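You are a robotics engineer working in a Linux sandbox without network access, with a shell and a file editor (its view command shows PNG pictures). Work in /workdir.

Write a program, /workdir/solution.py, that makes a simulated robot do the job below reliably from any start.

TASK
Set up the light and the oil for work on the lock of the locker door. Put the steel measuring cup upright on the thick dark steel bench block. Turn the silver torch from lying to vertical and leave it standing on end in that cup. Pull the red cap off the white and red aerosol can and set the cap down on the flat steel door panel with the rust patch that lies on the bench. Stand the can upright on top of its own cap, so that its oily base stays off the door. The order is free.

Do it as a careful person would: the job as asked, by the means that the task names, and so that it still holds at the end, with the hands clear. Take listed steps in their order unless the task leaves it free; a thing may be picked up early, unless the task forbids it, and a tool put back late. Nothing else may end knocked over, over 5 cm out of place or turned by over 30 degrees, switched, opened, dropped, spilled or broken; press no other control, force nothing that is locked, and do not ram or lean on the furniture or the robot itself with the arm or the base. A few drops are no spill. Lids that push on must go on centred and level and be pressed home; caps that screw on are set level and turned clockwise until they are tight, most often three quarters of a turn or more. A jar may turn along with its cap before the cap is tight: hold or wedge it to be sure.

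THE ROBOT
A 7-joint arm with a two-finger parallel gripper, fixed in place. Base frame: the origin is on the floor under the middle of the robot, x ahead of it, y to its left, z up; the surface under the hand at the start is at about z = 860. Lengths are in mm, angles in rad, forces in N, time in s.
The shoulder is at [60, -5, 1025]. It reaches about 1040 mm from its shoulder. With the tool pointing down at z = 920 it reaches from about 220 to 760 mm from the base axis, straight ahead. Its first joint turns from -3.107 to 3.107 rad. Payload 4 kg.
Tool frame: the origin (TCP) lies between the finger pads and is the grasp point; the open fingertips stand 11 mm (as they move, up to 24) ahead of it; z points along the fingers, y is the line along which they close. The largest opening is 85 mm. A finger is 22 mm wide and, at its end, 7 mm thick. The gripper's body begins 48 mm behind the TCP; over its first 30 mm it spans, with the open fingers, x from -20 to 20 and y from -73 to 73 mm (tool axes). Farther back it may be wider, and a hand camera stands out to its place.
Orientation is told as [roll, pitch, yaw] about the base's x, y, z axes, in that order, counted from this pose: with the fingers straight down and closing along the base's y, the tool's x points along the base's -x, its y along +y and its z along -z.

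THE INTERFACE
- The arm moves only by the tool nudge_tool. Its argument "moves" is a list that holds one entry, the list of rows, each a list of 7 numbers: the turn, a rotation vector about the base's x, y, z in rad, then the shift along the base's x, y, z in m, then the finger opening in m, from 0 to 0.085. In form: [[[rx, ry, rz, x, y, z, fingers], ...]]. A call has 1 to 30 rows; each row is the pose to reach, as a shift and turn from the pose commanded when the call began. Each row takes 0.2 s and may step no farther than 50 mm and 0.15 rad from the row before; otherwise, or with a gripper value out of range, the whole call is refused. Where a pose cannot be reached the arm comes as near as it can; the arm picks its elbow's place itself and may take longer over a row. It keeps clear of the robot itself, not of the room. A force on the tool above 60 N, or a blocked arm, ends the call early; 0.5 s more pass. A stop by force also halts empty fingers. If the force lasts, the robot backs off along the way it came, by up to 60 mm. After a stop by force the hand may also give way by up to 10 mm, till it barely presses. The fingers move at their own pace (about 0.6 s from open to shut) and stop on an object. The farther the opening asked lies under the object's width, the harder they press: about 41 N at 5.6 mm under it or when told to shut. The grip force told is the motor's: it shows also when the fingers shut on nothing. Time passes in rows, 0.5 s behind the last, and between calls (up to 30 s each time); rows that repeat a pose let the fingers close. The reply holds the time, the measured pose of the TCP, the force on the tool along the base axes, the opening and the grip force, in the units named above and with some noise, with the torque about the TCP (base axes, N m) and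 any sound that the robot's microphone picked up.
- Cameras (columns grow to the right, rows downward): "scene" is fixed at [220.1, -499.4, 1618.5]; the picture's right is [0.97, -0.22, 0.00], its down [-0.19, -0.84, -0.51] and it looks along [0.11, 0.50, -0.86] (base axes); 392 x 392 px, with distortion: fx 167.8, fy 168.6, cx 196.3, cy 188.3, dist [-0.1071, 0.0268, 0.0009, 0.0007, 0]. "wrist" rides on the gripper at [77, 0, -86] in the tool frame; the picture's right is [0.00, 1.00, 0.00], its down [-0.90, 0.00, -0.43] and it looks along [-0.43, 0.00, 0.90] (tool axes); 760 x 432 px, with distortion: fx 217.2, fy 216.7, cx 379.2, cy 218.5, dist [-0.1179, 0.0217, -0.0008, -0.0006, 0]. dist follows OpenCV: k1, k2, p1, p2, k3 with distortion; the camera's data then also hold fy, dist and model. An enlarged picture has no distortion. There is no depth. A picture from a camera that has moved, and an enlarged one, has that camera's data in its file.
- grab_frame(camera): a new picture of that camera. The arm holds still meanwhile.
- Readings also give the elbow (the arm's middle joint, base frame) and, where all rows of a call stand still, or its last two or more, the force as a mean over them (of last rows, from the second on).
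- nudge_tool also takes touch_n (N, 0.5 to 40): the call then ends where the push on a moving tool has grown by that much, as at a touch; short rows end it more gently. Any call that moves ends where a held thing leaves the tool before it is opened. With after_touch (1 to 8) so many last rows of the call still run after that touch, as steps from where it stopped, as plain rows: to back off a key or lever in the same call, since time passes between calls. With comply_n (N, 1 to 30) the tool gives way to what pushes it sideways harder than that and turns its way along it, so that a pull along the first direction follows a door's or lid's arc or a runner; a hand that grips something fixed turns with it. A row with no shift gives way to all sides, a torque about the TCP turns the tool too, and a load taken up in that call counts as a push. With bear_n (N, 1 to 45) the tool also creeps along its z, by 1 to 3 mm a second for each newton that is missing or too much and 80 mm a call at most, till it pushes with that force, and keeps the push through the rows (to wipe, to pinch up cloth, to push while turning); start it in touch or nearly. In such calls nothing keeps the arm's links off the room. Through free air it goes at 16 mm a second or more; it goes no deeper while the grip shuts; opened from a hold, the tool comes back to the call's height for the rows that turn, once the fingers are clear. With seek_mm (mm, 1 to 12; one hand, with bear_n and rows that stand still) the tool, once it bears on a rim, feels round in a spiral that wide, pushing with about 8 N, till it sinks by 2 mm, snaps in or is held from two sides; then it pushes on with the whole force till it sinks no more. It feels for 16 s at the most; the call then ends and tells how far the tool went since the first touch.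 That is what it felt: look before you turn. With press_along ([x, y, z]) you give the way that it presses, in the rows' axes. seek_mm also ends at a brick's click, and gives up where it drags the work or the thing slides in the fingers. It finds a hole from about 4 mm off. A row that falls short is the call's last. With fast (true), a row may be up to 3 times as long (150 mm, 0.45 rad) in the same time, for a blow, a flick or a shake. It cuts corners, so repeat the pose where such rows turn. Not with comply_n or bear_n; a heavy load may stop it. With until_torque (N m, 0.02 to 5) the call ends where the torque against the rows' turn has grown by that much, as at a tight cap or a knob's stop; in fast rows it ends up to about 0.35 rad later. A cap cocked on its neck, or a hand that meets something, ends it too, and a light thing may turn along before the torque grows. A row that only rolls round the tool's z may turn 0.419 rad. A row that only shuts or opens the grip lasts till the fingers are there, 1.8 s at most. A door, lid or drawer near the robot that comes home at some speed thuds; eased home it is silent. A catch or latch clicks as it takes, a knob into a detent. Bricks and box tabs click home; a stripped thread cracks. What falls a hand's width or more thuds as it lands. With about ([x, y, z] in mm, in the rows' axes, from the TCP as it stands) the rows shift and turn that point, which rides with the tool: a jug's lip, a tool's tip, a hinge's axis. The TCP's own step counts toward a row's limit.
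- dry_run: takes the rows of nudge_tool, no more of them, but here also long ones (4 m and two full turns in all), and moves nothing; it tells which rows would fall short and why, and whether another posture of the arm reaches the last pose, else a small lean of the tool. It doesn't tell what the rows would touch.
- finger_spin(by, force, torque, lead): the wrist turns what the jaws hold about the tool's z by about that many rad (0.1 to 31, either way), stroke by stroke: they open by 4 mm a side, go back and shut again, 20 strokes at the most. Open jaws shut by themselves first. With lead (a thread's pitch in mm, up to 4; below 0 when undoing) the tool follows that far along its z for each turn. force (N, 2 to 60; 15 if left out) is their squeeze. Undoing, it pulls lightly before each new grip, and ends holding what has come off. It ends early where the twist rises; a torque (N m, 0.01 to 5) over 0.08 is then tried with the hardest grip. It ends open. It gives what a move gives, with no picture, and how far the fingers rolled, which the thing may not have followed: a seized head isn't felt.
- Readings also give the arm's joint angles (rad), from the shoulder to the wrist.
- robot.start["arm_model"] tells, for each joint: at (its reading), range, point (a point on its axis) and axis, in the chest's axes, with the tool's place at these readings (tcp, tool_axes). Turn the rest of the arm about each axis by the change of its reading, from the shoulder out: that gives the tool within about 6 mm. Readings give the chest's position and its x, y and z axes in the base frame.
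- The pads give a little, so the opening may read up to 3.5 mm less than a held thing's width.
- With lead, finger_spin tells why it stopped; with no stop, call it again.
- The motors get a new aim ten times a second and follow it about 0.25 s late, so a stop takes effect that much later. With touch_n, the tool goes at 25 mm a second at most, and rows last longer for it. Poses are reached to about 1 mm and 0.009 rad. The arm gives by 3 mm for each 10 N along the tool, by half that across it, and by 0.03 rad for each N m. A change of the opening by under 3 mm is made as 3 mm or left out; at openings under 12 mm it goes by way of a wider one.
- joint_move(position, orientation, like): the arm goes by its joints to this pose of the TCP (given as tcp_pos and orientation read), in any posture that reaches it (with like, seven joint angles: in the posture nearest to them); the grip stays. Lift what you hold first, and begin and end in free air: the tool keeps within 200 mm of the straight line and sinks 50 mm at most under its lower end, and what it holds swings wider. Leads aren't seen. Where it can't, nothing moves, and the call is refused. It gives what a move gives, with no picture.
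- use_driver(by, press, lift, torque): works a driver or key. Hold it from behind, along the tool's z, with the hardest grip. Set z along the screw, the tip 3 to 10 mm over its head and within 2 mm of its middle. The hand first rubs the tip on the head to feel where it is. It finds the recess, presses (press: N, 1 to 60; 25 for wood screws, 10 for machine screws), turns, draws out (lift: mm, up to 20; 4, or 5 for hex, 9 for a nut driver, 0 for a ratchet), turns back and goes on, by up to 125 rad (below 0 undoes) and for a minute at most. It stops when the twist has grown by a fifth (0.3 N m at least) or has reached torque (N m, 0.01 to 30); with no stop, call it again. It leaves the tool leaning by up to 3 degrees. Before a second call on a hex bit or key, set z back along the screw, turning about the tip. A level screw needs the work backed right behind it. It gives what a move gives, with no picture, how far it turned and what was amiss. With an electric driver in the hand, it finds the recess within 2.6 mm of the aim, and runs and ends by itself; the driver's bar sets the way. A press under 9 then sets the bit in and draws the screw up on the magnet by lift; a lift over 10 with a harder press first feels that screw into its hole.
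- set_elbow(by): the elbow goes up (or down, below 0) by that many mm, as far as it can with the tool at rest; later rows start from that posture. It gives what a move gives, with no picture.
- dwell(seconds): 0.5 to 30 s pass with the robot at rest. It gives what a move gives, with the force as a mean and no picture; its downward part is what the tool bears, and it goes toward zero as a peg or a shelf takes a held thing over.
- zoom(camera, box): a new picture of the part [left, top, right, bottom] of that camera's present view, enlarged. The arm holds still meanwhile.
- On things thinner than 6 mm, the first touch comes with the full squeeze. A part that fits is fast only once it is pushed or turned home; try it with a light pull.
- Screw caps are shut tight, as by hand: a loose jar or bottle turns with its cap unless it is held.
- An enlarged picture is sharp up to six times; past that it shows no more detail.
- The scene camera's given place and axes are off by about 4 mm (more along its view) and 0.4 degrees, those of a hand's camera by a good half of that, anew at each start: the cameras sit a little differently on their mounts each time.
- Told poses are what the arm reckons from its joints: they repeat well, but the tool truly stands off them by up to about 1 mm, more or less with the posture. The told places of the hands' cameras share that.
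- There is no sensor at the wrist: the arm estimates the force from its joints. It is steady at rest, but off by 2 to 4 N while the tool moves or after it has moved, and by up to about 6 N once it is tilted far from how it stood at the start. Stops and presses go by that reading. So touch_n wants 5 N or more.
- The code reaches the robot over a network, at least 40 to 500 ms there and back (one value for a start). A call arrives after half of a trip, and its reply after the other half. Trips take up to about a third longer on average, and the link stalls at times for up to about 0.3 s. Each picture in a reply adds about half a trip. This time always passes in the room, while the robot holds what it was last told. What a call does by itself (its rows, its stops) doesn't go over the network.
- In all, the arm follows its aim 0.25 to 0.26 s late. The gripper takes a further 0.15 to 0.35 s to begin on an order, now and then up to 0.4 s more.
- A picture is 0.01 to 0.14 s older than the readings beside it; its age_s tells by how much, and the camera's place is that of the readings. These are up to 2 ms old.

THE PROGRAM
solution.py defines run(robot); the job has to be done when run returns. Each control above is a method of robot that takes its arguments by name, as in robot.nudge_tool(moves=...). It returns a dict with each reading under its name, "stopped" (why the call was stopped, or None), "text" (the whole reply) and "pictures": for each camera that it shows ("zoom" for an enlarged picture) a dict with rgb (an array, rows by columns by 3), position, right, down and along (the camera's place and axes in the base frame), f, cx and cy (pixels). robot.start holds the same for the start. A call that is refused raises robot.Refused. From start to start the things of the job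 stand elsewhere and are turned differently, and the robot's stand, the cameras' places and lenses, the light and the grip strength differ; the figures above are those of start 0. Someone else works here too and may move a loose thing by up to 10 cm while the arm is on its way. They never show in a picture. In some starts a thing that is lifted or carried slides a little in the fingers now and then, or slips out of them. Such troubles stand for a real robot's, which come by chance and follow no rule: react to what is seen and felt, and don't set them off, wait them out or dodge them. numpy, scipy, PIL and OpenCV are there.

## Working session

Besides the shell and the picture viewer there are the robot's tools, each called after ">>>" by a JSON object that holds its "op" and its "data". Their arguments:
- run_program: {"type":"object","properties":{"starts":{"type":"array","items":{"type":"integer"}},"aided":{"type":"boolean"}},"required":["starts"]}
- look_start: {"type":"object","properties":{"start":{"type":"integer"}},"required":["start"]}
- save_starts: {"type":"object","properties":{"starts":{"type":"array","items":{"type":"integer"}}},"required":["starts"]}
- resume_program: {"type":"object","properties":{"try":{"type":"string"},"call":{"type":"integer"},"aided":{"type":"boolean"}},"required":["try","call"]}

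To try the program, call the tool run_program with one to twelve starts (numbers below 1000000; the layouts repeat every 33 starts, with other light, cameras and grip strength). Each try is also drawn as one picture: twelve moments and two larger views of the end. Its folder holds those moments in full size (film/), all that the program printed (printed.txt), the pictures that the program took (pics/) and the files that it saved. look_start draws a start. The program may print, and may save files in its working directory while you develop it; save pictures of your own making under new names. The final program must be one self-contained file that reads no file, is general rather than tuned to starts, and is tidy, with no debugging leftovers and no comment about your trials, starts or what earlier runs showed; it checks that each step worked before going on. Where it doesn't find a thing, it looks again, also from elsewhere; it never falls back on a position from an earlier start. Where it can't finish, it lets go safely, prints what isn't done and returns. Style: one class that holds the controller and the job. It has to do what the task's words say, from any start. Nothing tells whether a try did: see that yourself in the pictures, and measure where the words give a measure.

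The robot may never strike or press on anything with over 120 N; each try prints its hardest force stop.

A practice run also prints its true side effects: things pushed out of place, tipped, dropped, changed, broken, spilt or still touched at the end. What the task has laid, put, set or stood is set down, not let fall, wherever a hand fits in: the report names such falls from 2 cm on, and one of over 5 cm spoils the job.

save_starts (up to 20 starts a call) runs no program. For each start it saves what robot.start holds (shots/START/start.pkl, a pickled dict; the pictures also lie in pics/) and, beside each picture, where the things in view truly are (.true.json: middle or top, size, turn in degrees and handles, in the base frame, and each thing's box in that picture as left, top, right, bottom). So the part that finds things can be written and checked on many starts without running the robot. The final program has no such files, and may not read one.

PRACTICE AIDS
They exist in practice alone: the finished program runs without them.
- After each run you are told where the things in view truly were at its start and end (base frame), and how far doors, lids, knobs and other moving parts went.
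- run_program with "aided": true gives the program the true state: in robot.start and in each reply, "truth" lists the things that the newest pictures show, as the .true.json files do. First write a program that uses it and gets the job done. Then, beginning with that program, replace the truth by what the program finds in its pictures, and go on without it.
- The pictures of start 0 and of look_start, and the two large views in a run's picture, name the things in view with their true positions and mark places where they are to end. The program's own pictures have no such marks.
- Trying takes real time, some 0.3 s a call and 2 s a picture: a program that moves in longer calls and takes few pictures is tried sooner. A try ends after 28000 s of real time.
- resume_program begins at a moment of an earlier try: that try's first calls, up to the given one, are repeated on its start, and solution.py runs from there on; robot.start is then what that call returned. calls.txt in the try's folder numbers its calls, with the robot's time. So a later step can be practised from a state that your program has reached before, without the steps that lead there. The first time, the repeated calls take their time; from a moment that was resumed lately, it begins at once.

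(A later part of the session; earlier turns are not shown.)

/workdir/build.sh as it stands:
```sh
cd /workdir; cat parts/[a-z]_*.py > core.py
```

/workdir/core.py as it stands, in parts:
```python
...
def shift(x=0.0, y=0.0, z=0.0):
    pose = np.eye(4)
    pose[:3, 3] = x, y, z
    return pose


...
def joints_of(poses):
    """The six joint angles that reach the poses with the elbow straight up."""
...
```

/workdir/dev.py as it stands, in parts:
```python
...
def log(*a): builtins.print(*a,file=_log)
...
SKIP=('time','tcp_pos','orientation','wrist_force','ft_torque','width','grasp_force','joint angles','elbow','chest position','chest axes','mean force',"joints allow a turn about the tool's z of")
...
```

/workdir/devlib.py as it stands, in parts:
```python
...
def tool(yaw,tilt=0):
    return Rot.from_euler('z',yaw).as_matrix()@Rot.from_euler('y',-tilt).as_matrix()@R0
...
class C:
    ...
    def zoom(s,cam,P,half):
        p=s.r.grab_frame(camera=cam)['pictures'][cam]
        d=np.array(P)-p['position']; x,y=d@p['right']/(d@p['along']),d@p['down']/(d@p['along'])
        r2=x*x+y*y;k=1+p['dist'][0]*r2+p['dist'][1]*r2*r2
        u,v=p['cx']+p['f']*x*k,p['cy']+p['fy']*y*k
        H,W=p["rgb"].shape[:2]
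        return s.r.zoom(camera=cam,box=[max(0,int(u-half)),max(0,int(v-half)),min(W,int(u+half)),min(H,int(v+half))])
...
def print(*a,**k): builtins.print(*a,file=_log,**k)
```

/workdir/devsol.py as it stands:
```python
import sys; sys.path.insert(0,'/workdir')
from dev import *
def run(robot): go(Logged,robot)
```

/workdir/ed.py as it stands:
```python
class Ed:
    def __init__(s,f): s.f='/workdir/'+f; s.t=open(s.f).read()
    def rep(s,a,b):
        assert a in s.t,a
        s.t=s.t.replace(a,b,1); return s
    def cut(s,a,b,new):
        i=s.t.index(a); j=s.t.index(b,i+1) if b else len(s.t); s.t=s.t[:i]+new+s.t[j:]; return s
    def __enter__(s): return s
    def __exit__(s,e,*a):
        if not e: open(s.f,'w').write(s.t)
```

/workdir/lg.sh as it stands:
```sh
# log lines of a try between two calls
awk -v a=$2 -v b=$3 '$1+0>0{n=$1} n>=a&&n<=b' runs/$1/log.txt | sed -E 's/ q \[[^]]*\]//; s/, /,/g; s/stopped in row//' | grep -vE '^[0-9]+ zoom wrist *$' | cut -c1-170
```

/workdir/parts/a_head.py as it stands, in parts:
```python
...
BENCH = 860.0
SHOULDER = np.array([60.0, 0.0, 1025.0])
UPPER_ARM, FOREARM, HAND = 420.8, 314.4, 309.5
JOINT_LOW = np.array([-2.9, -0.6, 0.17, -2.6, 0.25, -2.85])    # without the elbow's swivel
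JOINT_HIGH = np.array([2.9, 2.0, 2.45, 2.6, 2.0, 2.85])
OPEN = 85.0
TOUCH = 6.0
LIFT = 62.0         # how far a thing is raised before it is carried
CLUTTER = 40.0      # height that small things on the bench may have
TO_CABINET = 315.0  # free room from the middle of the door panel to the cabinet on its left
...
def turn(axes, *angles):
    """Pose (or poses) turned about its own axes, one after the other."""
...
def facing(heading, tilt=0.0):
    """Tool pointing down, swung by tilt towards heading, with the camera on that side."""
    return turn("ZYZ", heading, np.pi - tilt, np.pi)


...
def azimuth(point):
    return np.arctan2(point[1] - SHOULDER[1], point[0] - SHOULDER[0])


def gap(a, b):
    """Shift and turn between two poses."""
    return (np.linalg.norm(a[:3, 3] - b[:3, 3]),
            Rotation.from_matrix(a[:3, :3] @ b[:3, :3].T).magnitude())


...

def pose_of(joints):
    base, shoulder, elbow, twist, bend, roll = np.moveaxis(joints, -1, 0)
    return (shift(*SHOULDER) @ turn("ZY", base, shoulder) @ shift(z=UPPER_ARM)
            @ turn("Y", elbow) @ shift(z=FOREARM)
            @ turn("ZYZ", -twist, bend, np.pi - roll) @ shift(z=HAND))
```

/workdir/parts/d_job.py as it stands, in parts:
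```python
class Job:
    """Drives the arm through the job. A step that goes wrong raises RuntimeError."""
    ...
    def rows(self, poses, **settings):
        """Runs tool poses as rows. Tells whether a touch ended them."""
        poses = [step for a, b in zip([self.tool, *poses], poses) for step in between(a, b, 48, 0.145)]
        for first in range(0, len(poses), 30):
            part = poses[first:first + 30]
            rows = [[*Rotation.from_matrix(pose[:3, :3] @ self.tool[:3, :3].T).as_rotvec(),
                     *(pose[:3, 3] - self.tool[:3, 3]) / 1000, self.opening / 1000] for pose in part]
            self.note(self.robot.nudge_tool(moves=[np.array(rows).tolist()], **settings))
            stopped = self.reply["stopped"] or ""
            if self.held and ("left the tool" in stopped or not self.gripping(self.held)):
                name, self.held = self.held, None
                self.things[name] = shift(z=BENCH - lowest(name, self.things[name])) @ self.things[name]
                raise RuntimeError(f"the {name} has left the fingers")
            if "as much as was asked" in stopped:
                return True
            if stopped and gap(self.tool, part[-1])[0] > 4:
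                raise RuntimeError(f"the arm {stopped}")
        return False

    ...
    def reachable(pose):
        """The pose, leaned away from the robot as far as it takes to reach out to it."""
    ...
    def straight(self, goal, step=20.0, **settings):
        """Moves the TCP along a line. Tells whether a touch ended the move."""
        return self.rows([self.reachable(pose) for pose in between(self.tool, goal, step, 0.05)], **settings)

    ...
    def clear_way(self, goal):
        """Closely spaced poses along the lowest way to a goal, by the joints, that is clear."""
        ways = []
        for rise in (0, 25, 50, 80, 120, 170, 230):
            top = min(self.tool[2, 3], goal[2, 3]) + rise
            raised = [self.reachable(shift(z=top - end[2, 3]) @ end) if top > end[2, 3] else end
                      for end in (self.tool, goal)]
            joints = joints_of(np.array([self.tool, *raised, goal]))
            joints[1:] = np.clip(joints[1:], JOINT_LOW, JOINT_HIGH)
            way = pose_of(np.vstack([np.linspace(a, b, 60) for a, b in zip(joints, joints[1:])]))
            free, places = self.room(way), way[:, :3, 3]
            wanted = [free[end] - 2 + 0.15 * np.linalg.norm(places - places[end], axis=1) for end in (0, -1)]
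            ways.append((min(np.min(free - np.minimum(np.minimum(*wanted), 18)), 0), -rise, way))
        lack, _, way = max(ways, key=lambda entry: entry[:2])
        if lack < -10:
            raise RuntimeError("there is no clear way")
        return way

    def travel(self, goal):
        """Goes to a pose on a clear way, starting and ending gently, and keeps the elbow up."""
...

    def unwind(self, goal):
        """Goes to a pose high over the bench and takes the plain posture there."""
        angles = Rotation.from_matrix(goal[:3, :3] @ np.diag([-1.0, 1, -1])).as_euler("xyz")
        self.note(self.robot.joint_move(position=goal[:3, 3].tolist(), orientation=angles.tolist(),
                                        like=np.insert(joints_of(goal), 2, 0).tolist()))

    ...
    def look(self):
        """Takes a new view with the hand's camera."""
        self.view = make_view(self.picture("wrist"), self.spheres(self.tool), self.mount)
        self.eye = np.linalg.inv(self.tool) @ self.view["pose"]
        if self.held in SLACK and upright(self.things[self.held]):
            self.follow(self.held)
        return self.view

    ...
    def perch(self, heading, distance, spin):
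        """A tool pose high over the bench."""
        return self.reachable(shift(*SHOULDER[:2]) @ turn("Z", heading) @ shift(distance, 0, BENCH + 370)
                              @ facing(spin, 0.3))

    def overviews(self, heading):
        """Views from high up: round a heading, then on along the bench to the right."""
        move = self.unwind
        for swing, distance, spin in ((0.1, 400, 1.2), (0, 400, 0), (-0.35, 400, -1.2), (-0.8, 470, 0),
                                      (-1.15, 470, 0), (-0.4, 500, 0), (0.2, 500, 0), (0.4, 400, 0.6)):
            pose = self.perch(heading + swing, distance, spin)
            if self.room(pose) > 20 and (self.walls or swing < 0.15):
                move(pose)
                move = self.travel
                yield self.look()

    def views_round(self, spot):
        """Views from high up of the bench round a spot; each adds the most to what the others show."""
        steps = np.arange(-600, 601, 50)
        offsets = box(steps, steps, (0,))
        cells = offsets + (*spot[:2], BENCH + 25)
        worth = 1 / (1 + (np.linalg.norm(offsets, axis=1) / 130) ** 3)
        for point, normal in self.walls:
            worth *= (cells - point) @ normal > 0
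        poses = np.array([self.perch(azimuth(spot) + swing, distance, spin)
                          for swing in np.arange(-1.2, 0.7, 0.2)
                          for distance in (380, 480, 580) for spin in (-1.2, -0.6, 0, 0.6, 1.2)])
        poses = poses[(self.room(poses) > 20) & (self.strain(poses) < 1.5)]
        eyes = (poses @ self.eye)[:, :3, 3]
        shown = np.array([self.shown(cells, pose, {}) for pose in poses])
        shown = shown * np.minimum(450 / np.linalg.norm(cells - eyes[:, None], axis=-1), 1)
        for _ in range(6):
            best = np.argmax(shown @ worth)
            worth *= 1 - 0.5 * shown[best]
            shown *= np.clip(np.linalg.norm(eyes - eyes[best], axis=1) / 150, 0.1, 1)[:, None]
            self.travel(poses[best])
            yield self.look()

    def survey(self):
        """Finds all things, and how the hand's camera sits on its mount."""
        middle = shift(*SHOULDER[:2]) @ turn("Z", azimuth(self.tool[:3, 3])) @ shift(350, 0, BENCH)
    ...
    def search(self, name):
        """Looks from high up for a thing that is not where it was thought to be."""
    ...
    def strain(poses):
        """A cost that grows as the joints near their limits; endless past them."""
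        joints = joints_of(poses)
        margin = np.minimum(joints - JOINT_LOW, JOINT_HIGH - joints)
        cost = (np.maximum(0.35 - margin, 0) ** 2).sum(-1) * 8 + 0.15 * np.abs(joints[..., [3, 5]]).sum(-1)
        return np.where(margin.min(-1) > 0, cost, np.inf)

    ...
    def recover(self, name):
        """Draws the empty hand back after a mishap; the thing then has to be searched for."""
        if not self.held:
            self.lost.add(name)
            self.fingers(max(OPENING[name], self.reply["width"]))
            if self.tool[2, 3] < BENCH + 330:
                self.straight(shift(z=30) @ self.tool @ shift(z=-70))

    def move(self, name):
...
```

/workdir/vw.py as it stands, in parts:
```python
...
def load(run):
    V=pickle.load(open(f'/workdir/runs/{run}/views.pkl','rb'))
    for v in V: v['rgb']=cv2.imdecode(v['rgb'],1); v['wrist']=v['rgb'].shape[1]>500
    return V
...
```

```bash
cd /workdir && ls runs/027_start126; cat runs/027_start126/printed.txt; tr '\n' ';' < runs/027_start126/calls.txt | sed 's/ s / /g; s/nudge_tool/n/g; s/zoom/z/g' | cut -c1-2500; ls runs/027_start126/pics | wc -l
```

```text
calls.txt
film
film.png
pics
printed.txt
solution.py
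move: the can has left the fingers
move: the can has left the fingers
move: row 1 steps farther than a row can; nothing moved
move: row 1 steps farther than a row can; nothing moved
move: row 1 steps farther than a row can; nothing moved
move: row 1 steps farther than a row can; nothing moved
move: the cup has left the fingers
move: row 1 steps farther than a row can; nothing moved
move: row 1 steps farther than a row can; nothing moved
move: row 1 steps farther than a row can; nothing moved
move: row 1 steps farther than a row can; nothing moved
move: row 1 steps farther than a row can; nothing moved
Not done: the can does not stand on the cap.
Not done: the cup does not stand on the block.
Not done: the torch does not stand on the cup.
1 0.1 z;2 0.2 z;3 4.7 joint_move;4 4.8 z;5 8.3 n;6 8.4 z;7 12.0 n;8 12.1 z;9 14.6 n;10 14.7 z;11 26.3 n;12 26.4 z;13 27.8 n;14 27.9 z;15 28.9 n;16 31.3 n;17 31.4 z;18 32.4 n;19 33.2 n;20 35.1 n;21 35.2 z;22 37.1 n;23 37.1 z;24 39.6 n;25 39.7 z;26 42.7 n;27 42.8 z;28 45.1 n;29 45.2 z;30 46.0 n;31 47.2 n;32 47.3 z;33 48.6 n;34 51.8 n;35 51.9 z;36 53.4 n;37 55.8 n;38 55.9 z;39 60.2 n;40 60.3 z;41 61.9 n;42 62.0 z;43 63.2 n;44 65.7 n;45 65.7 z;46 67.0 n;47 68.9 n;48 71.0 n;49 72.2 n;50 73.8 n;51 79.5 n;52 79.6 z;53 82.4 n;54 82.5 z;55 85.0 n;56 85.1 z;57 91.9 n;58 92.0 z;59 93.5 n;60 93.6 z;61 94.9 n;62 97.5 n;63 97.6 z;64 98.8 n;65 100.9 n;66 102.8 n;67 104.2 n;68 105.8 n;69 110.7 n;70 110.8 z;71 113.5 n;72 113.5 z;73 118.9 n;74 119.0 z;75 123.4 n;76 123.5 z;77 124.5 n;78 125.7 n;79 126.5 n;80 126.6 z;81 129.2 n;82 130.4 set_elbow;83 130.6 z;84 133.7 n;85 133.8 z;86 138.2 n;87 138.3 z;88 139.4 n;89 140.5 n;90 141.3 n;91 141.4 z;92 143.9 n;93 145.2 set_elbow;94 145.3 z;95 148.4 n;96 148.5 z;97 153.0 n;98 153.1 z;99 154.1 n;100 155.2 n;101 156.1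 n;102 156.2 z;103 158.7 n;104 160.3 set_elbow;105 160.4 z;106 163.6 n;107 163.7 z;108 168.3 n;109 168.4 z;110 169.4 n;111 170.5 n;112 172.1 n;113 172.2 z;114 177.5 n;115 177.6 z;116 179.1 n;117 181.7 n;118 181.8 z;119 183.3 n;120 185.1 n;121 186.9 n;122 188.5 n;123 190.1 n;124 193.0 n;125 193.9 set_elbow;126 194.0 z;127 197.9 n;128 200.6 set_elbow;129 200.7 z;130 206.5 n;131 206.6 z;132 210.2 n;133 210.3 z;134 214.8 n;135 214.9 z;136 216.3 n;137 218.9 n;138 219.0 z;139 220.5 n;140 221.9 n;141 223.8 n;142 223.8 z;143 226.5 n;144 227.4 set_elbow;145 227.5 z;146 229.7 n;147 230.6 set_elbow;148 230.7 z;149 231.6 n;150 232.4 n;151 233.8 n;152 234.7 set_elbow;153 234.8 z;154 236.2 n;155 237.3 set_elbow;156 237.4 z;157 238.3 n;158 239.1 n;159 240.1 n;160 241.0 set_elbow;161 241.1 z;162 242.5 n;163 243.4 set_elbow;164 243.5 z;165 244.5 n;166 245.2 n;167 246.2 n;168 247.1 set_elbow;169 247.2 z;170 248.7 n;171 249.6 set_elbow;172 249.7 z;173 250.6 n;174 251.4 n;175 252.5 n;176 253.4 set_elbow;177 253.4 z;178 254.9 n;179 255.8 set_elbow;180 255.8 z;181 256.8 n;182 257.6 n;183 260.4 n;184 262.4 set_elbow;185 267.9 n;186 269.3 n;187 271.7 n;188 271.8 z;
130
```

View /workdir/runs/027_start126/film.png

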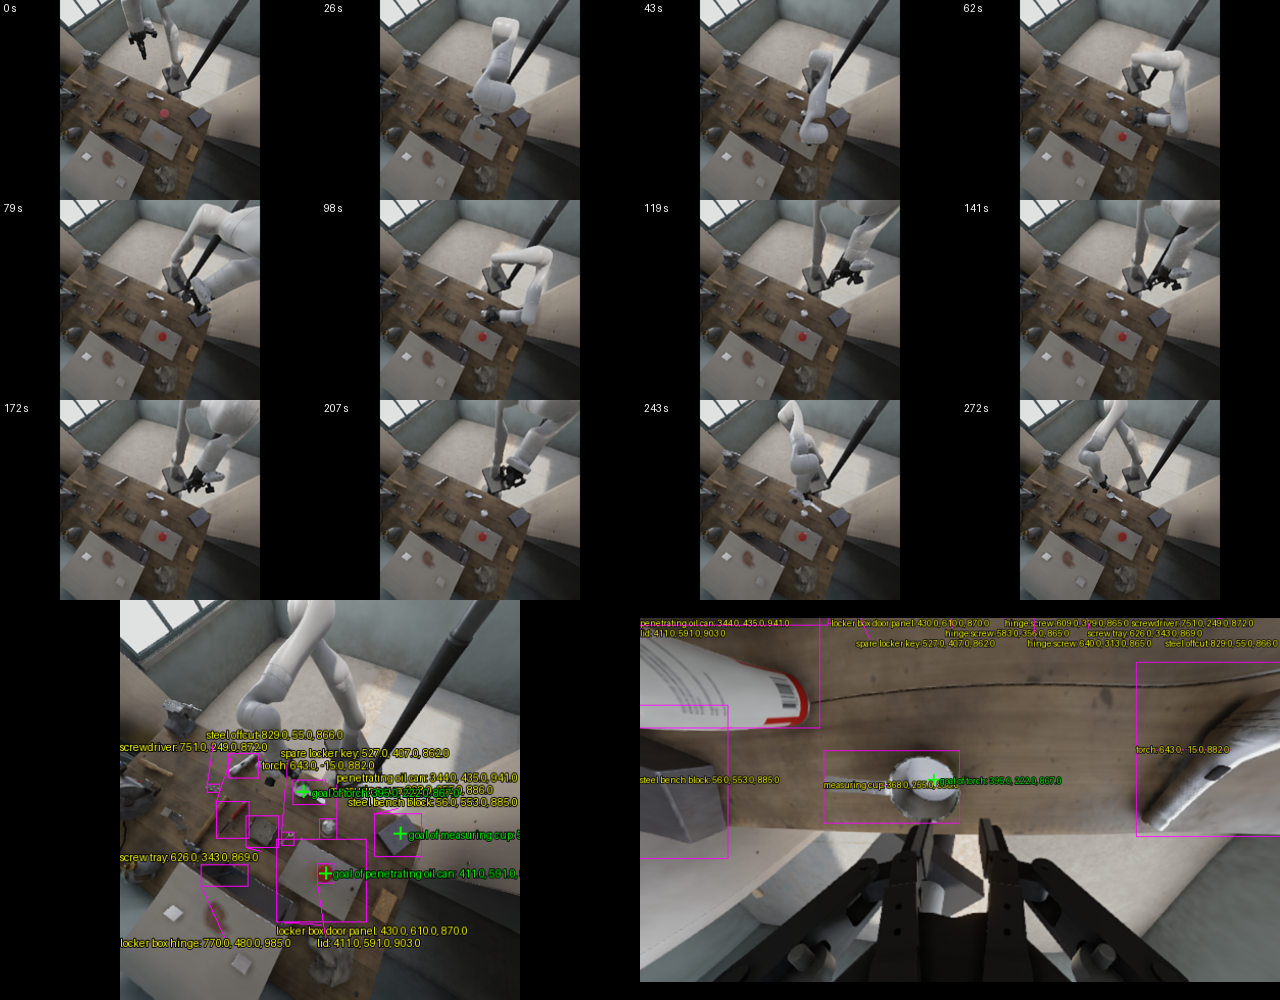

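```bash
cd /workdir && cp devsol.py solution.py
```

```text
(no output)
```

>>> {"op": "run_program", "data": {"starts": [126], "aided": true}}

```text
start 126: the program ran to its end; ended at 259 s after 163 calls; force stops 0; side effects: none; picture: runs/028_start126/film.png
truly, at the start (base frame, mm): measuring cup middle [362.0, 250.0, 886.0], turned 139.0 degrees; steel bench block middle [56.0, 553.0, 885.0], turned -166.0 degrees; torch middle [643.0, -15.0, 882.0], turned 26.0 degrees; penetrating oil can middle [346.0, 439.0, 941.0], turned -71.0 degrees; locker box door panel middle [430.0, 610.0, 870.0], turned -47.0 degrees; lid middle [346.0, 439.0, 1013.0], turned -71.0 degrees
truly, at the end (base frame, mm): measuring cup middle [56.0, 594.0, 936.0], turned 89.0 degrees; steel bench block middle [56.0, 553.0, 885.0], turned -166.0 degrees; torch middle [57.0, 552.0, 997.0], turned 155.0 degrees; penetrating oil can middle [411.0, 591.0, 1006.0], turned -44.0 degrees; locker box door panel middle [430.0, 610.0, 870.0], turned -47.0 degrees; lid middle [410.0, 591.0, 903.0], turned -84.0 degrees; locker box door stop middle [583.0, 665.0, 985.0], turned to 40.0 degrees (shut -45.0, open 60.0); spare locker key middle [527.0, 407.0, 862.0], turned 25.0 degrees; left fixing tab middle [673.0, 702.0, 1125.0], turned to 50.0 degrees (shut 0.0, open 60.0); locker box hinge middle [770.0, 480.0, 985.0], turned to 0.0 degrees (shut 0.0, open 95.0); screw tray middle [626.0, 343.0, 869.0], turned -45.0 degrees; right fixing tab middle [836.0, 539.0, 1125.0], turned to 50.0 degrees (shut 0.0, open 60.0); steel locker box middle [769.0, 631.0, 987.0], turned -45.0 degrees
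truly, parts that move: locker box door stop turns from -45 (shut) to 60 (open) degrees: 40 at the start, 40 to 40 on the way, 40 at the end; left bench drawer slides from 0 (shut) to 320 (open) mm: 0 at the start, 0 to 0 on the way, 0 at the end; left fixing tab turns from 0 (shut) to 60 (open) degrees: 50 at the start, 50 to 50 on the way, 50 at the end; locker box hinge turns from 0 (shut) to 95 (open) degrees: 0 at the start, 0 to 0 on the way, 0 at the end; locker box door lock barrel turns from 0 (shut) to 360 (open) degrees: -0 at the start, -0 to -0 on the way, 0 at the end; middle bench drawer slides from 0 (shut) to 320 (open) mm: 0 at the start, 0 to 0 on the way, 0 at the end; right fixing tab turns from 0 (shut) to 60 (open) degrees: 50 at the start, 50 to 50 on the way, 50 at the end; bent end of the strip turns from 0 (shut) to 60 (open) degrees: 35 at the start, 35 to 35 on the way, 35 at the end
move: the can has left the fingers
move: the cup has left the fingers
```

```bash
cd /workdir && ls runs/027_start126/pics | sed -n 1,4p; cat runs/027_start126/pics/070_zoom.json 2>/dev/null | cut -c1-500; python - <<'E'
import json,glob,numpy as np
from core import *
fs=sorted(glob.glob('runs/027_start126/pics/*.json'))
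E=np.eye(4); E[:3,:3]=np.c_[[0,1,0],[-0.9,0,-0.43],[-0.43,0,0.9]]; E[:3,3]=[77,0,-86]
for f in fs:
    n=int(f.split('/')[-1].split('_')[0])
    j=json.load(open(f))
    if 48<n<135 and 'position' in j:
        P=shift(*j['position']); P[:3,:3]=np.c_[j['right'],j['down'],j['along']]; T=P@np.linalg.inv(E)
        print(f.split('/')[-1][:-5],T[:3,3].round(),joints_of(T).round(2))
E
sh lg.sh 028_start126 48 58
```

```text
000_scene.json
000_scene.png
000_wrist.json
000_wrist.png
051_zoom [ 308.  462. 1000.] [1.5  0.81 1.15 0.76 1.68 0.95]
054_zoom [343. 438. 968.] [1.44 0.79 1.31 0.8  1.53 0.91]
064_zoom [ 237.  447. 1231.] [ 1.38  0.4   0.8   0.3   1.88 -1.28]
066_zoom [ 324.  269. 1232.] [ 0.8  -0.04  1.35  0.    1.53 -0.01]
069_zoom [ 466.  411. 1231.] [ 0.69  0.57  0.51 -0.2   1.83  0.63]
072_zoom [ 273.  474. 1029.] [1.57 0.77 1.14 0.77 1.72 1.  ]
074_zoom [ 306.  456. 1000.] [1.51 0.76 1.26 0.79 1.6  0.95]
078_zoom [343. 436. 967.] [1.45 0.76 1.39 0.83 1.46 0.91]
087_zoom [ 235.  446. 1232.] [ 1.33  0.26  1.    0.2   1.65 -0.69]
089_zoom [ 326.  267. 1231.] [ 0.62  0.01  1.3  -0.2   1.62  0.74]
092_zoom [ 126.  372. 1231.] [ 1.4  -0.04  1.34  0.    1.54 -0.01]
094_zoom [ 140.  381. 1214.] [1.41 0.02 1.33 0.06 1.55 0.06]
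100_zoom [ 140.  381. 1214.] [1.41 0.02 1.33 0.06 1.55 0.06]
103_zoom [ 326.  268. 1231.] [ 0.62  0.01  1.3  -0.21  1.61  0.73]
106_zoom [ 127.  371. 1232.] [ 1.39 -0.04  1.34 -0.    1.54 -0.  ]
108_zoom [ 141.  381. 1215.] [1.4  0.02 1.33 0.06 1.55 0.07]
114_zoom [ 141.  381. 1215.] [1.4  0.02 1.33 0.05 1.55 0.07]
117_zoom [ 326.  267. 1231.] [ 0.62  0.01  1.3  -0.2   1.62  0.73]
119_zoom [ 128.  372. 1231.] [ 1.39 -0.04  1.35  0.    1.54 -0.01]
122_zoom [ 142.  381. 1214.] [1.4  0.02 1.33 0.05 1.55 0.07]
127_zoom [ 146.  383. 1213.] [1.4  0.02 1.33 0.06 1.54 0.07]
130_zoom [ 326.  267. 1231.] [ 0.62  0.01  1.3  -0.2   1.62  0.73]
133_zoom [ 127.  372. 1230.] [ 1.39 -0.04  1.35  0.    1.53 -0.01]
48 t71 take straight [345,440,1027.3] F [-1,0,0] w 57.6 0  7: the held t | can in hand [66. -4. 55.] y-72 t0
PRINT move: the can has left the fingers
49 t72 recover fingers [345,440,1027.1] F [0,0,-1] w 85.3 0  
50 t74 recover straight [298,470,1100.9] F [0,0,-2] w 85.3 0  
51 t78 earch views_round travel [324,402,1230.3] F [1,0,0] w 85.3 0  
53 t81 earch views_round travel [145,473,1229.4] F [0,0,-1] w 85.3 0  
55 t85 earch views_round travel [458,267,1230.6] F [2,-1,0] w 85.3 0  
  SEE take.search can 0.63 m0.54 err [1.3,-0.9,-1.0] 0 
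57 t91 take approach travel [276,475,1026.7] F [-1,0,0] w 85.3 0  
  SEE take.approach can 0.75 m0.50 err [1.8,-1.2,-1.0] 0 
```

```bash
cd /workdir && cat > solution.py <<'E'
import sys; sys.path.insert(0,'/workdir')
from dev import *
def run(robot):
    class R(Job):
        def picture(s,camera): return s.robot.zoom(camera=camera, box=[0,0,760,432])['pictures']['zoom']
    j=R(robot); P=lambda t:print(t,j.reply['tcp_pos'],np.round(j.reply['joint angles'],2).tolist(),j.reply['elbow'],j.reply['stopped'],[l for l in j.reply['text'].split('\n') if l.split(':')[0] not in SKIP],round(j.reply['time'],1))
    P('start'); home=j.tool
    goal=pose_of(np.array([1.57,0.77,1.14,0.77,1.72,1.0])); goal=shift(z=60)@goal
    try: j.travel(goal)
    except Exception as e: print(e)
    P('travel')
    j.unwind(j.tool); P('unwind')
    try: j.travel(goal)
    except Exception as e: print(e)
    P('travel')
E
grep -ohE "q \[[^]]*\]" runs/02[1-68]_*/log.txt | python -c "
import sys,numpy as np
Q=np.array([eval(l[2:]) for l in sys.stdin]); print(len(Q)); 
for lo,hi in((-1,0),(0,.15),(.15,.3),(.3,.6),(.6,2)):
    m=(Q[:,1]>=lo)&(Q[:,1]<hi); print(lo,hi,m.sum(),np.percentile(np.abs(Q[m,2]),[50,90,99,100]) if m.any() else '')"
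```

```text
2763
-1 0 1 [0.1 0.1 0.1 0.1]
0 0.15 177 [0.1 0.5 0.8 0.9]
0.15 0.3 247 [0.1 0.5 0.9 1.8]
0.3 0.6 643 [0.2   0.5   0.858 1.6  ]
0.6 2 1695 [0.2 0.4 0.7 1.4]
```

>>> {"op": "resume_program", "data": {"try": "027_start126", "call": 73}}

```text
start 126: the program crashed; ended at 121 s after 2 calls; force stops 0; side effects: none; picture: runs/029_start126/film.png
truly, at the start (base frame, mm): measuring cup middle [362.0, 250.0, 886.0], turned 139.0 degrees; steel bench block middle [56.0, 553.0, 885.0], turned -166.0 degrees; torch middle [643.0, -15.0, 882.0], turned 26.0 degrees; penetrating oil can middle [346.0, 439.0, 941.0], turned -71.0 degrees; locker box door panel middle [430.0, 610.0, 870.0], turned -47.0 degrees; lid middle [346.0, 439.0, 1013.0], turned -71.0 degrees
truly, at the end (base frame, mm): measuring cup middle [362.0, 250.0, 886.0], turned 139.0 degrees; steel bench block middle [56.0, 553.0, 885.0], turned -166.0 degrees; torch middle [643.0, -15.0, 882.0], turned 26.0 degrees; penetrating oil can middle [344.0, 435.0, 941.0], turned -72.0 degrees; locker box door panel middle [430.0, 610.0, 870.0], turned -47.0 degrees; lid middle [411.0, 591.0, 903.0], turned -53.0 degrees
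truly, parts that move: locker box door stop turns from -45 (shut) to 60 (open) degrees: 40 at the start, 40 to 40 on the way, 40 at the end; left bench drawer slides from 0 (shut) to 320 (open) mm: 0 at the start, 0 to 0 on the way, 0 at the end; left fixing tab turns from 0 (shut) to 60 (open) degrees: 50 at the start, 50 to 50 on the way, 50 at the end; locker box hinge turns from 0 (shut) to 95 (open) degrees: 0 at the start, 0 to 0 on the way, 0 at the end; middle bench drawer slides from 0 (shut) to 320 (open) mm: 0 at the start, 0 to 0 on the way, 0 at the end; right fixing tab turns from 0 (shut) to 60 (open) degrees: 50 at the start, 50 to 50 on the way, 50 at the end
start [127.9, 373.8, 1229.8] [2.52, -0.12, 0.99, 1.37, 0.14, 1.54, -0.12] [101.0, -19.0, 1443.0] None [] 118.9
travel [142.6, 381.6, 1216.6] [2.94, -0.09, 1.44, 1.35, 0.16, 1.56, 0.01] [90.9, 5.1, 1445.1] None ["out of reach, approached as far as the arm can: row 3 (row 3: the arm would meet the robot's body; short by 18.0 mm and 0.105 rad)"] 120.8
Traceback (most recent call last):
  File "solution.py", line 12, in run
    j.unwind(j.tool); P('unwind')
    ~~~~~~~~^^^^^^^^
  File "/workdir/core.py", line 637, in unwind
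    self.note(self.robot.joint_move(position=goal[:3, 3].tolist(), orientation=angles.tolist(),
              ~~~~~~~~~~~~~~~~~~~~~^^^^^^^^^^^^^^^^^^^^^^^^^^^^^^^^^^^^^^^^^^^^^^^^^^^^^^^^^^^^
Refused: it found no way there; nothing moved
```

```bash
cd /workdir && python - <<'E'
import glob,re,numpy as np
for f in sorted(glob.glob('runs/02[1-68]_*/log.txt')):
    L=[l for l in open(f) if ' q [' in l]; prev=None
    for l in L:
        q=np.array(eval(re.search(r' q (\[[^]]*\])',l)[1]))
        if abs(q[2])>0.75 and (prev is None or abs(prev[0][2])<=0.75):
            print(f[5:-8],l.split(' [')[0][-32:],'from',prev and prev[0][:4].tolist(),'to',q[:4].tolist())
        prev=(q,l)
    if any('out of reach' in l for l in L): print(f,'OUT OF REACH')
E
cat > solution.py <<'E'
import sys; sys.path.insert(0,'/workdir')
from dev import *
def run(robot):
    j=Job(robot); P=lambda t:print(t,j.reply['tcp_pos'],np.round(j.reply['joint angles'],2).tolist(),j.reply['stopped'],[l[:90] for l in j.reply['text'].split('\n') if l.split(':')[0] not in SKIP],round(j.reply['time'],1))
    def T(tag,f,*a):
        try: f(*a)
        except Exception as e: print(tag,e)
        P(tag)
    P('start'); home=j.tool
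    goal=pose_of(np.array([1.57,0.77,1.14,0.77,1.72,1.0])); goal=shift(z=60)@goal
    T('travel',j.travel,goal)
    T('unwind perch',j.unwind,j.perch(1.2,480,0))
    T('back',j.straight,home)
    T('unwind home',j.unwind,home)
    T('unwind perch',j.unwind,j.perch(1.2,480,0))
E
```

```text
021_start10 20 t204 t carry go_to_see travel from [0.3, 0.8, -0.0, 1.1] to [0.1, 0.8, -0.8, 1.3]
021_start2 96 t146 t carry go_to_see travel from [0.0, 0.8, -0.5, 1.3] to [0.0, 0.9, -0.8, 1.9]
021_start5 37 t324 t carry go_to_see travel from [0.3, 0.5, -0.2, 1.4] to [0.5, 0.4, -0.8, 1.4]
021_start5 70 t397 t carry go_to_see travel from [0.3, 1.0, -0.4, 0.5] to [0.6, 1.3, -0.9, 0.8]
022_start0 56 t285  search overviews travel from [-0.8, 0.6, -0.3, 1.1] to [-1.2, 0.2, -0.9, 1.2]
022_start0 162 t299 take approach travel from [-1.0, 0.2, -0.6, 1.2] to [-0.5, 0.3, -0.8, 1.9]
022_start0 171 t312 go take straight from [-0.5, 0.5, -0.7, 2.1] to [-0.6, 0.4, -0.8, 2.0]
022_start5 16 t253 t carry go_to_see travel from [-0.1, 1.0, -0.6, 1.2] to [-0.2, 1.1, -1.1, 1.7]
023_start11 74 t126 t carry go_to_see travel from [0.6, 0.3, -0.7, 1.7] to [0.5, 0.2, -0.9, 1.9]
023_start11 21 t217  search overviews travel from [0.1, 0.9, -0.1, 0.4] to [-0.7, 0.3, -0.9, 1.1]
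023_start11 38 t250 t carry go_to_see travel from [0.2, 0.8, -0.4, 1.0] to [-0.1, 1.0, -1.3, 1.4]
023_start4 39 t427  search overviews travel from [0.3, 0.3, -0.6, 1.1] to [0.1, 0.0, -0.8, 1.3]
023_start4 75 t567  search overviews travel from [0.3, 0.3, -0.7, 1.1] to [0.0, 0.0, -0.8, 1.3]
023_start7 84 t147 t carry go_to_see travel from [0.5, 0.4, -0.7, 1.6] to [0.5, 0.4, -0.8, 1.7]
025_start18 10 t253 earch views_round travel from [1.5, 0.6, -0.1, 0.5] to [0.0, 0.2, -1.8, 1.3]
025_start18 29 t291 earch views_round travel from [1.6, 0.6, -0.0, 0.5] to [0.1, 0.2, -1.7, 1.3]
026_start19 46 t275 earch views_round travel from [-0.7, 0.2, -0.6, 1.2] to [0.1, 0.0, -0.8, 1.3]
026_start19 61 t311 t carry go_to_see travel from [0.6, 0.4, -0.2, 1.8] to [0.2, 0.8, -0.9, 1.4]
028_start126 06 t173 earch views_round travel from [0.7, 0.1, 0.0, 1.2] to [0.9, 0.3, -1.1, 1.2]
runs/028_start126/log.txt OUT OF REACH
```

>>> {"op": "resume_program", "data": {"try": "027_start126", "call": 73}}

```text
start 126: the program ran to its end; ended at 136 s after 5 calls; force stops 0; side effects: none; picture: runs/030_start126/film.png
truly, at the start (base frame, mm): measuring cup middle [362.0, 250.0, 886.0], turned 139.0 degrees; steel bench block middle [56.0, 553.0, 885.0], turned -166.0 degrees; torch middle [643.0, -15.0, 882.0], turned 26.0 degrees; penetrating oil can middle [346.0, 439.0, 941.0], turned -71.0 degrees; locker box door panel middle [430.0, 610.0, 870.0], turned -47.0 degrees; lid middle [346.0, 439.0, 1013.0], turned -71.0 degrees
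truly, at the end (base frame, mm): measuring cup middle [362.0, 250.0, 886.0], turned 139.0 degrees; steel bench block middle [56.0, 553.0, 885.0], turned -166.0 degrees; torch middle [643.0, -15.0, 882.0], turned 26.0 degrees; penetrating oil can middle [344.0, 435.0, 941.0], turned -72.0 degrees; locker box door panel middle [430.0, 610.0, 870.0], turned -47.0 degrees; lid middle [411.0, 591.0, 903.0], turned -53.0 degrees
start [127.9, 373.8, 1229.8] [2.52, -0.12, 0.99, 1.37, 0.14, 1.54, -0.12] None [] 118.9
travel [142.4, 381.3, 1216.4] [2.93, -0.08, 1.44, 1.35, 0.16, 1.56, 0.01] None ['out of reach, approached as far as the arm can: row 3 (row 3: the arm would meet the robot'] 120.8
unwind perch [234.0, 447.6, 1230.2] [1.23, 0.21, 0.04, 1.07, -0.02, 1.56, 0.01] None [] 126.1
back [128.6, 373.9, 1228.9] [-0.07, 0.19, -1.74, 1.33, 0.27, 1.55, -0.22] None [] 130.6
unwind home it found no way there; nothing moved
unwind home [128.6, 373.9, 1228.9] [-0.07, 0.19, -1.74, 1.33, 0.27, 1.55, -0.22] None [] 130.6
unwind perch [233.6, 448.1, 1230.4] [1.19, 0.21, -0.0, 1.07, -0.0, 1.56, -0.0] None [] 135.9
```

```bash
cd /workdir && grep -h "out of reach" runs/028_start126/log.txt | cut -c1-330; python - <<'E'
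from ed import Ed
with Ed('parts/a_head.py') as e:
    e.rep('''OPEN = 85.0
''','''STOOP = 0.18        # lean of the upper arm under which the elbow tends to swivel
OPEN = 85.0
''')
    e.rep('''CLUTTER = 40.0''','''HIGH = BENCH + 370  # height of the TCP for overviews
CLUTTER = 40.0''')
with Ed('parts/d_job.py') as e:
    e.rep('''            if stopped and gap(self.tool, part[-1])[0] > 4:
                raise RuntimeError(f"the arm {stopped}")
''','''            if gap(self.tool, part[-1])[0] > (4 if stopped else 25):
                raise RuntimeError(f"the arm {stopped or 'fell short'}")
''')
    e.rep('''            joints[1:] = np.clip(joints[1:], JOINT_LOW, JOINT_HIGH)
''','''            joints[1:3, 1] = np.maximum(joints[1:3, 1], np.minimum(joints[[0, 3], 1], STOOP / 2))
            joints[1:] = np.clip(joints[1:], JOINT_LOW, JOINT_HIGH)
''')
    e.cut('''        """A tool pose high over the bench."""''','''    def overviews''','''        """A tool pose high over the bench, at a distance from the shoulder or as much farther as it takes."""
        pose = (shift(*SHOULDER[:2]) @ turn("Z", heading) @ shift(distance, 0, HIGH) @ facing(spin, 0.3))
        return self.reachable(pose) if joints_of(pose)[1] > STOOP else self.perch(heading, distance + 10, spin)

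''')
    e.rep('''pose = (shift(*SHOULDER[:2]) @ turn("Z", heading) @ shift(distance, 0, HIGH) @ facing(spin, 0.3))''','''pose = shift(*SHOULDER[:2]) @ turn("Z", heading) @ shift(distance, 0, HIGH) @ facing(spin, 0.3)''')
    e.rep('''        return self.reachable(pose) if joints_of(pose)[1] > STOOP else self.perch(heading, distance + 10, spin)
''','''        if joints_of(pose)[1] < STOOP:
            return self.perch(heading, distance + 10, spin)
        return self.reachable(pose)
''')
    e.rep('''"""A tool pose high over the bench, at a distance from the shoulder or as much farther as it takes."""''','''"""A tool pose high over the bench, at least so far from the shoulder."""''')
    e.rep('''            self.travel(poses[best])
            yield self.look()
''','''            self.travel(poses[best])
            if self.swivelled():
                self.unwind(poses[best])
            yield self.look()
''')
    e.rep('''    def unwind(self, goal):''','''    def swivelled(self):
        return abs(self.reply["joint angles"][2]) > 0.7

    def unwind(self, goal):''')
    e.rep('''        return np.where(margin.min(-1) > 0, cost, np.inf)''','''        cost += 5 * np.maximum(STOOP - joints[..., 1], 0)
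        return np.where(margin.min(-1) > 0, cost, np.inf)''')
    e.rep('''            if self.tool[2, 3] < BENCH + 330:
                self.straight(shift(z=30) @ self.tool @ shift(z=-70))
''','''            if self.tool[2, 3] < HIGH - 40:
                self.straight(shift(z=30) @ self.tool @ shift(z=-70))
            elif self.swivelled():
                self.unwind(self.perch(azimuth(self.homes["cap"][:3, 3]), 450, 0))
''')
E
sh build.sh; python - <<'E'
from core import *
j=Job.__new__(Job)
for a in ((0.1, 400, 1.2), (0, 400, 0), (-0.35, 400, -1.2), (-0.8, 470, 0),(0,380,0.6)): p=j.perch(*a); print(a,np.linalg.norm(p[:2,3]-SHOULDER[:2]).round(),joints_of(p).round(2))
E
```

```text
106 t173 earch views_round travel [95, 377, 1226.0] q [0.9, 0.3, -1.1, 1.2, 0.5, 1.9, -1.4] F [1, 1, 0] w 33.8 0   out of reach, approached as far as the arm can: row 17 (row 17: the arm would meet the robot's body; short by 7.0 mm and 0.052 rad)
108 t175 earch views_round travel [62, 379, 1227.4] q [0.8, 0.4, -1.6, 1.2, 0.8, 2.0, -1.6] F [2, 0, 0] w 33.8 0   out of reach, approached as far as the arm can: row 3 (row 3: the arm would meet the robot's body; short by 9.0 mm and 0.052 rad)
109 t176 earch views_round travel [62, 379, 1227.4] q [0.8, 0.4, -1.6, 1.2, 0.8, 2.0, -1.6] F [1, 0, 0] w 33.8 0   out of reach, approached as far as the arm can: row 1
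(0.1, 400, 1.2) 410.0 [-0.12  0.2   1.08 -0.3   1.8   1.34]
(0, 400, 0) 470.0 [ 0.    0.18  1.11 -0.    1.55  0.  ]
(-0.35, 400, -1.2) 410.0 [-0.13  0.2   1.08  0.3   1.8  -1.34]
(-0.8, 470, 0) 470.0 [-0.8   0.18  1.11 -0.    1.55  0.  ]
(0, 380, 0.6) 450.0 [-0.14  0.18  1.11 -0.2   1.62  0.7 ]
```

```bash
cd /workdir && python - <<'E'
from ed import Ed
with Ed('parts/a_head.py') as e:
    e.rep('''STOOP = 0.18        # lean of the upper arm under which the elbow tends to swivel
''','''MAST = np.array([-60.0, 0.0])   # the elbow swivels aside where it comes near the robot's own mast
''')
    e.rep('''def pose_of(joints):''','''def cramp(joints):
    """How much too near to the mast the elbow stands."""
    out = UPPER_ARM * np.sin(joints[..., 1:2]) * np.stack([np.cos(joints[..., 0]), np.sin(joints[..., 0])], -1)
    return np.maximum(175 - np.linalg.norm(SHOULDER[:2] + out - MAST, axis=-1), 0)


def pose_of(joints):''')
    e.rep('''    out = UPPER_ARM * np.sin(joints[..., 1:2]) * np.stack([np.cos(joints[..., 0]), np.sin(joints[..., 0])], -1)
    return np.maximum(175 - np.linalg.norm(SHOULDER[:2] + out - MAST, axis=-1), 0)''','''    elbow = SHOULDER + UPPER_ARM * turn("ZY", joints[..., 0], joints[..., 1])[..., :3, 2]
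    return np.maximum(175 - np.linalg.norm(elbow[..., :2] - MAST, axis=-1), 0)''')
with Ed('parts/d_job.py') as e:
    e.rep("STOOP / 2))","0.2))")
    e.rep("if joints_of(pose)[1] < STOOP:","if cramp(joints_of(pose)):")
    e.rep('''        cost += 5 * np.maximum(STOOP - joints[..., 1], 0)
        return np.where(margin.min(-1) > 0, cost, np.inf)''','''        return np.where(margin.min(-1) > 0, cost + cramp(joints) / 50, np.inf)''')
    e.rep('''"""A cost that grows as the joints near their limits; endless past them."""''','''"""A cost that grows as the joints near their limits, or the elbow the mast; endless past the limits."""''')
    e.rep('''"""A cost that grows as the joints near their limits, or the elbow the mast; endless past the limits."""''','''"""A cost that grows as the elbow nears the mast and the joints their limits; endless past these."""''')
E
sh build.sh; python - <<'E'
from core import *
j=Job.__new__(Job)
for h in (0,0.6,1.1,1.6):
  print(h,[np.linalg.norm(j.perch(h+a[0],*a[1:])[:2,3]-SHOULDER[:2]).round() for a in ((0.1, 400, 1.2), (0, 400, 0), (-0.35, 400, -1.2), (-0.8, 470, 0),(0,380,-1.2))])
E
cp devsol.py solution.py
```

```text
0 [np.float64(400.0), np.float64(450.0), np.float64(400.0), np.float64(470.0), np.float64(390.0)]
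0.6 [np.float64(400.0), np.float64(460.0), np.float64(400.0), np.float64(470.0), np.float64(400.0)]
1.1 [np.float64(410.0), np.float64(480.0), np.float64(410.0), np.float64(470.0), np.float64(430.0)]
1.6 [np.float64(450.0), np.float64(530.0), np.float64(440.0), np.float64(470.0), np.float64(480.0)]
```

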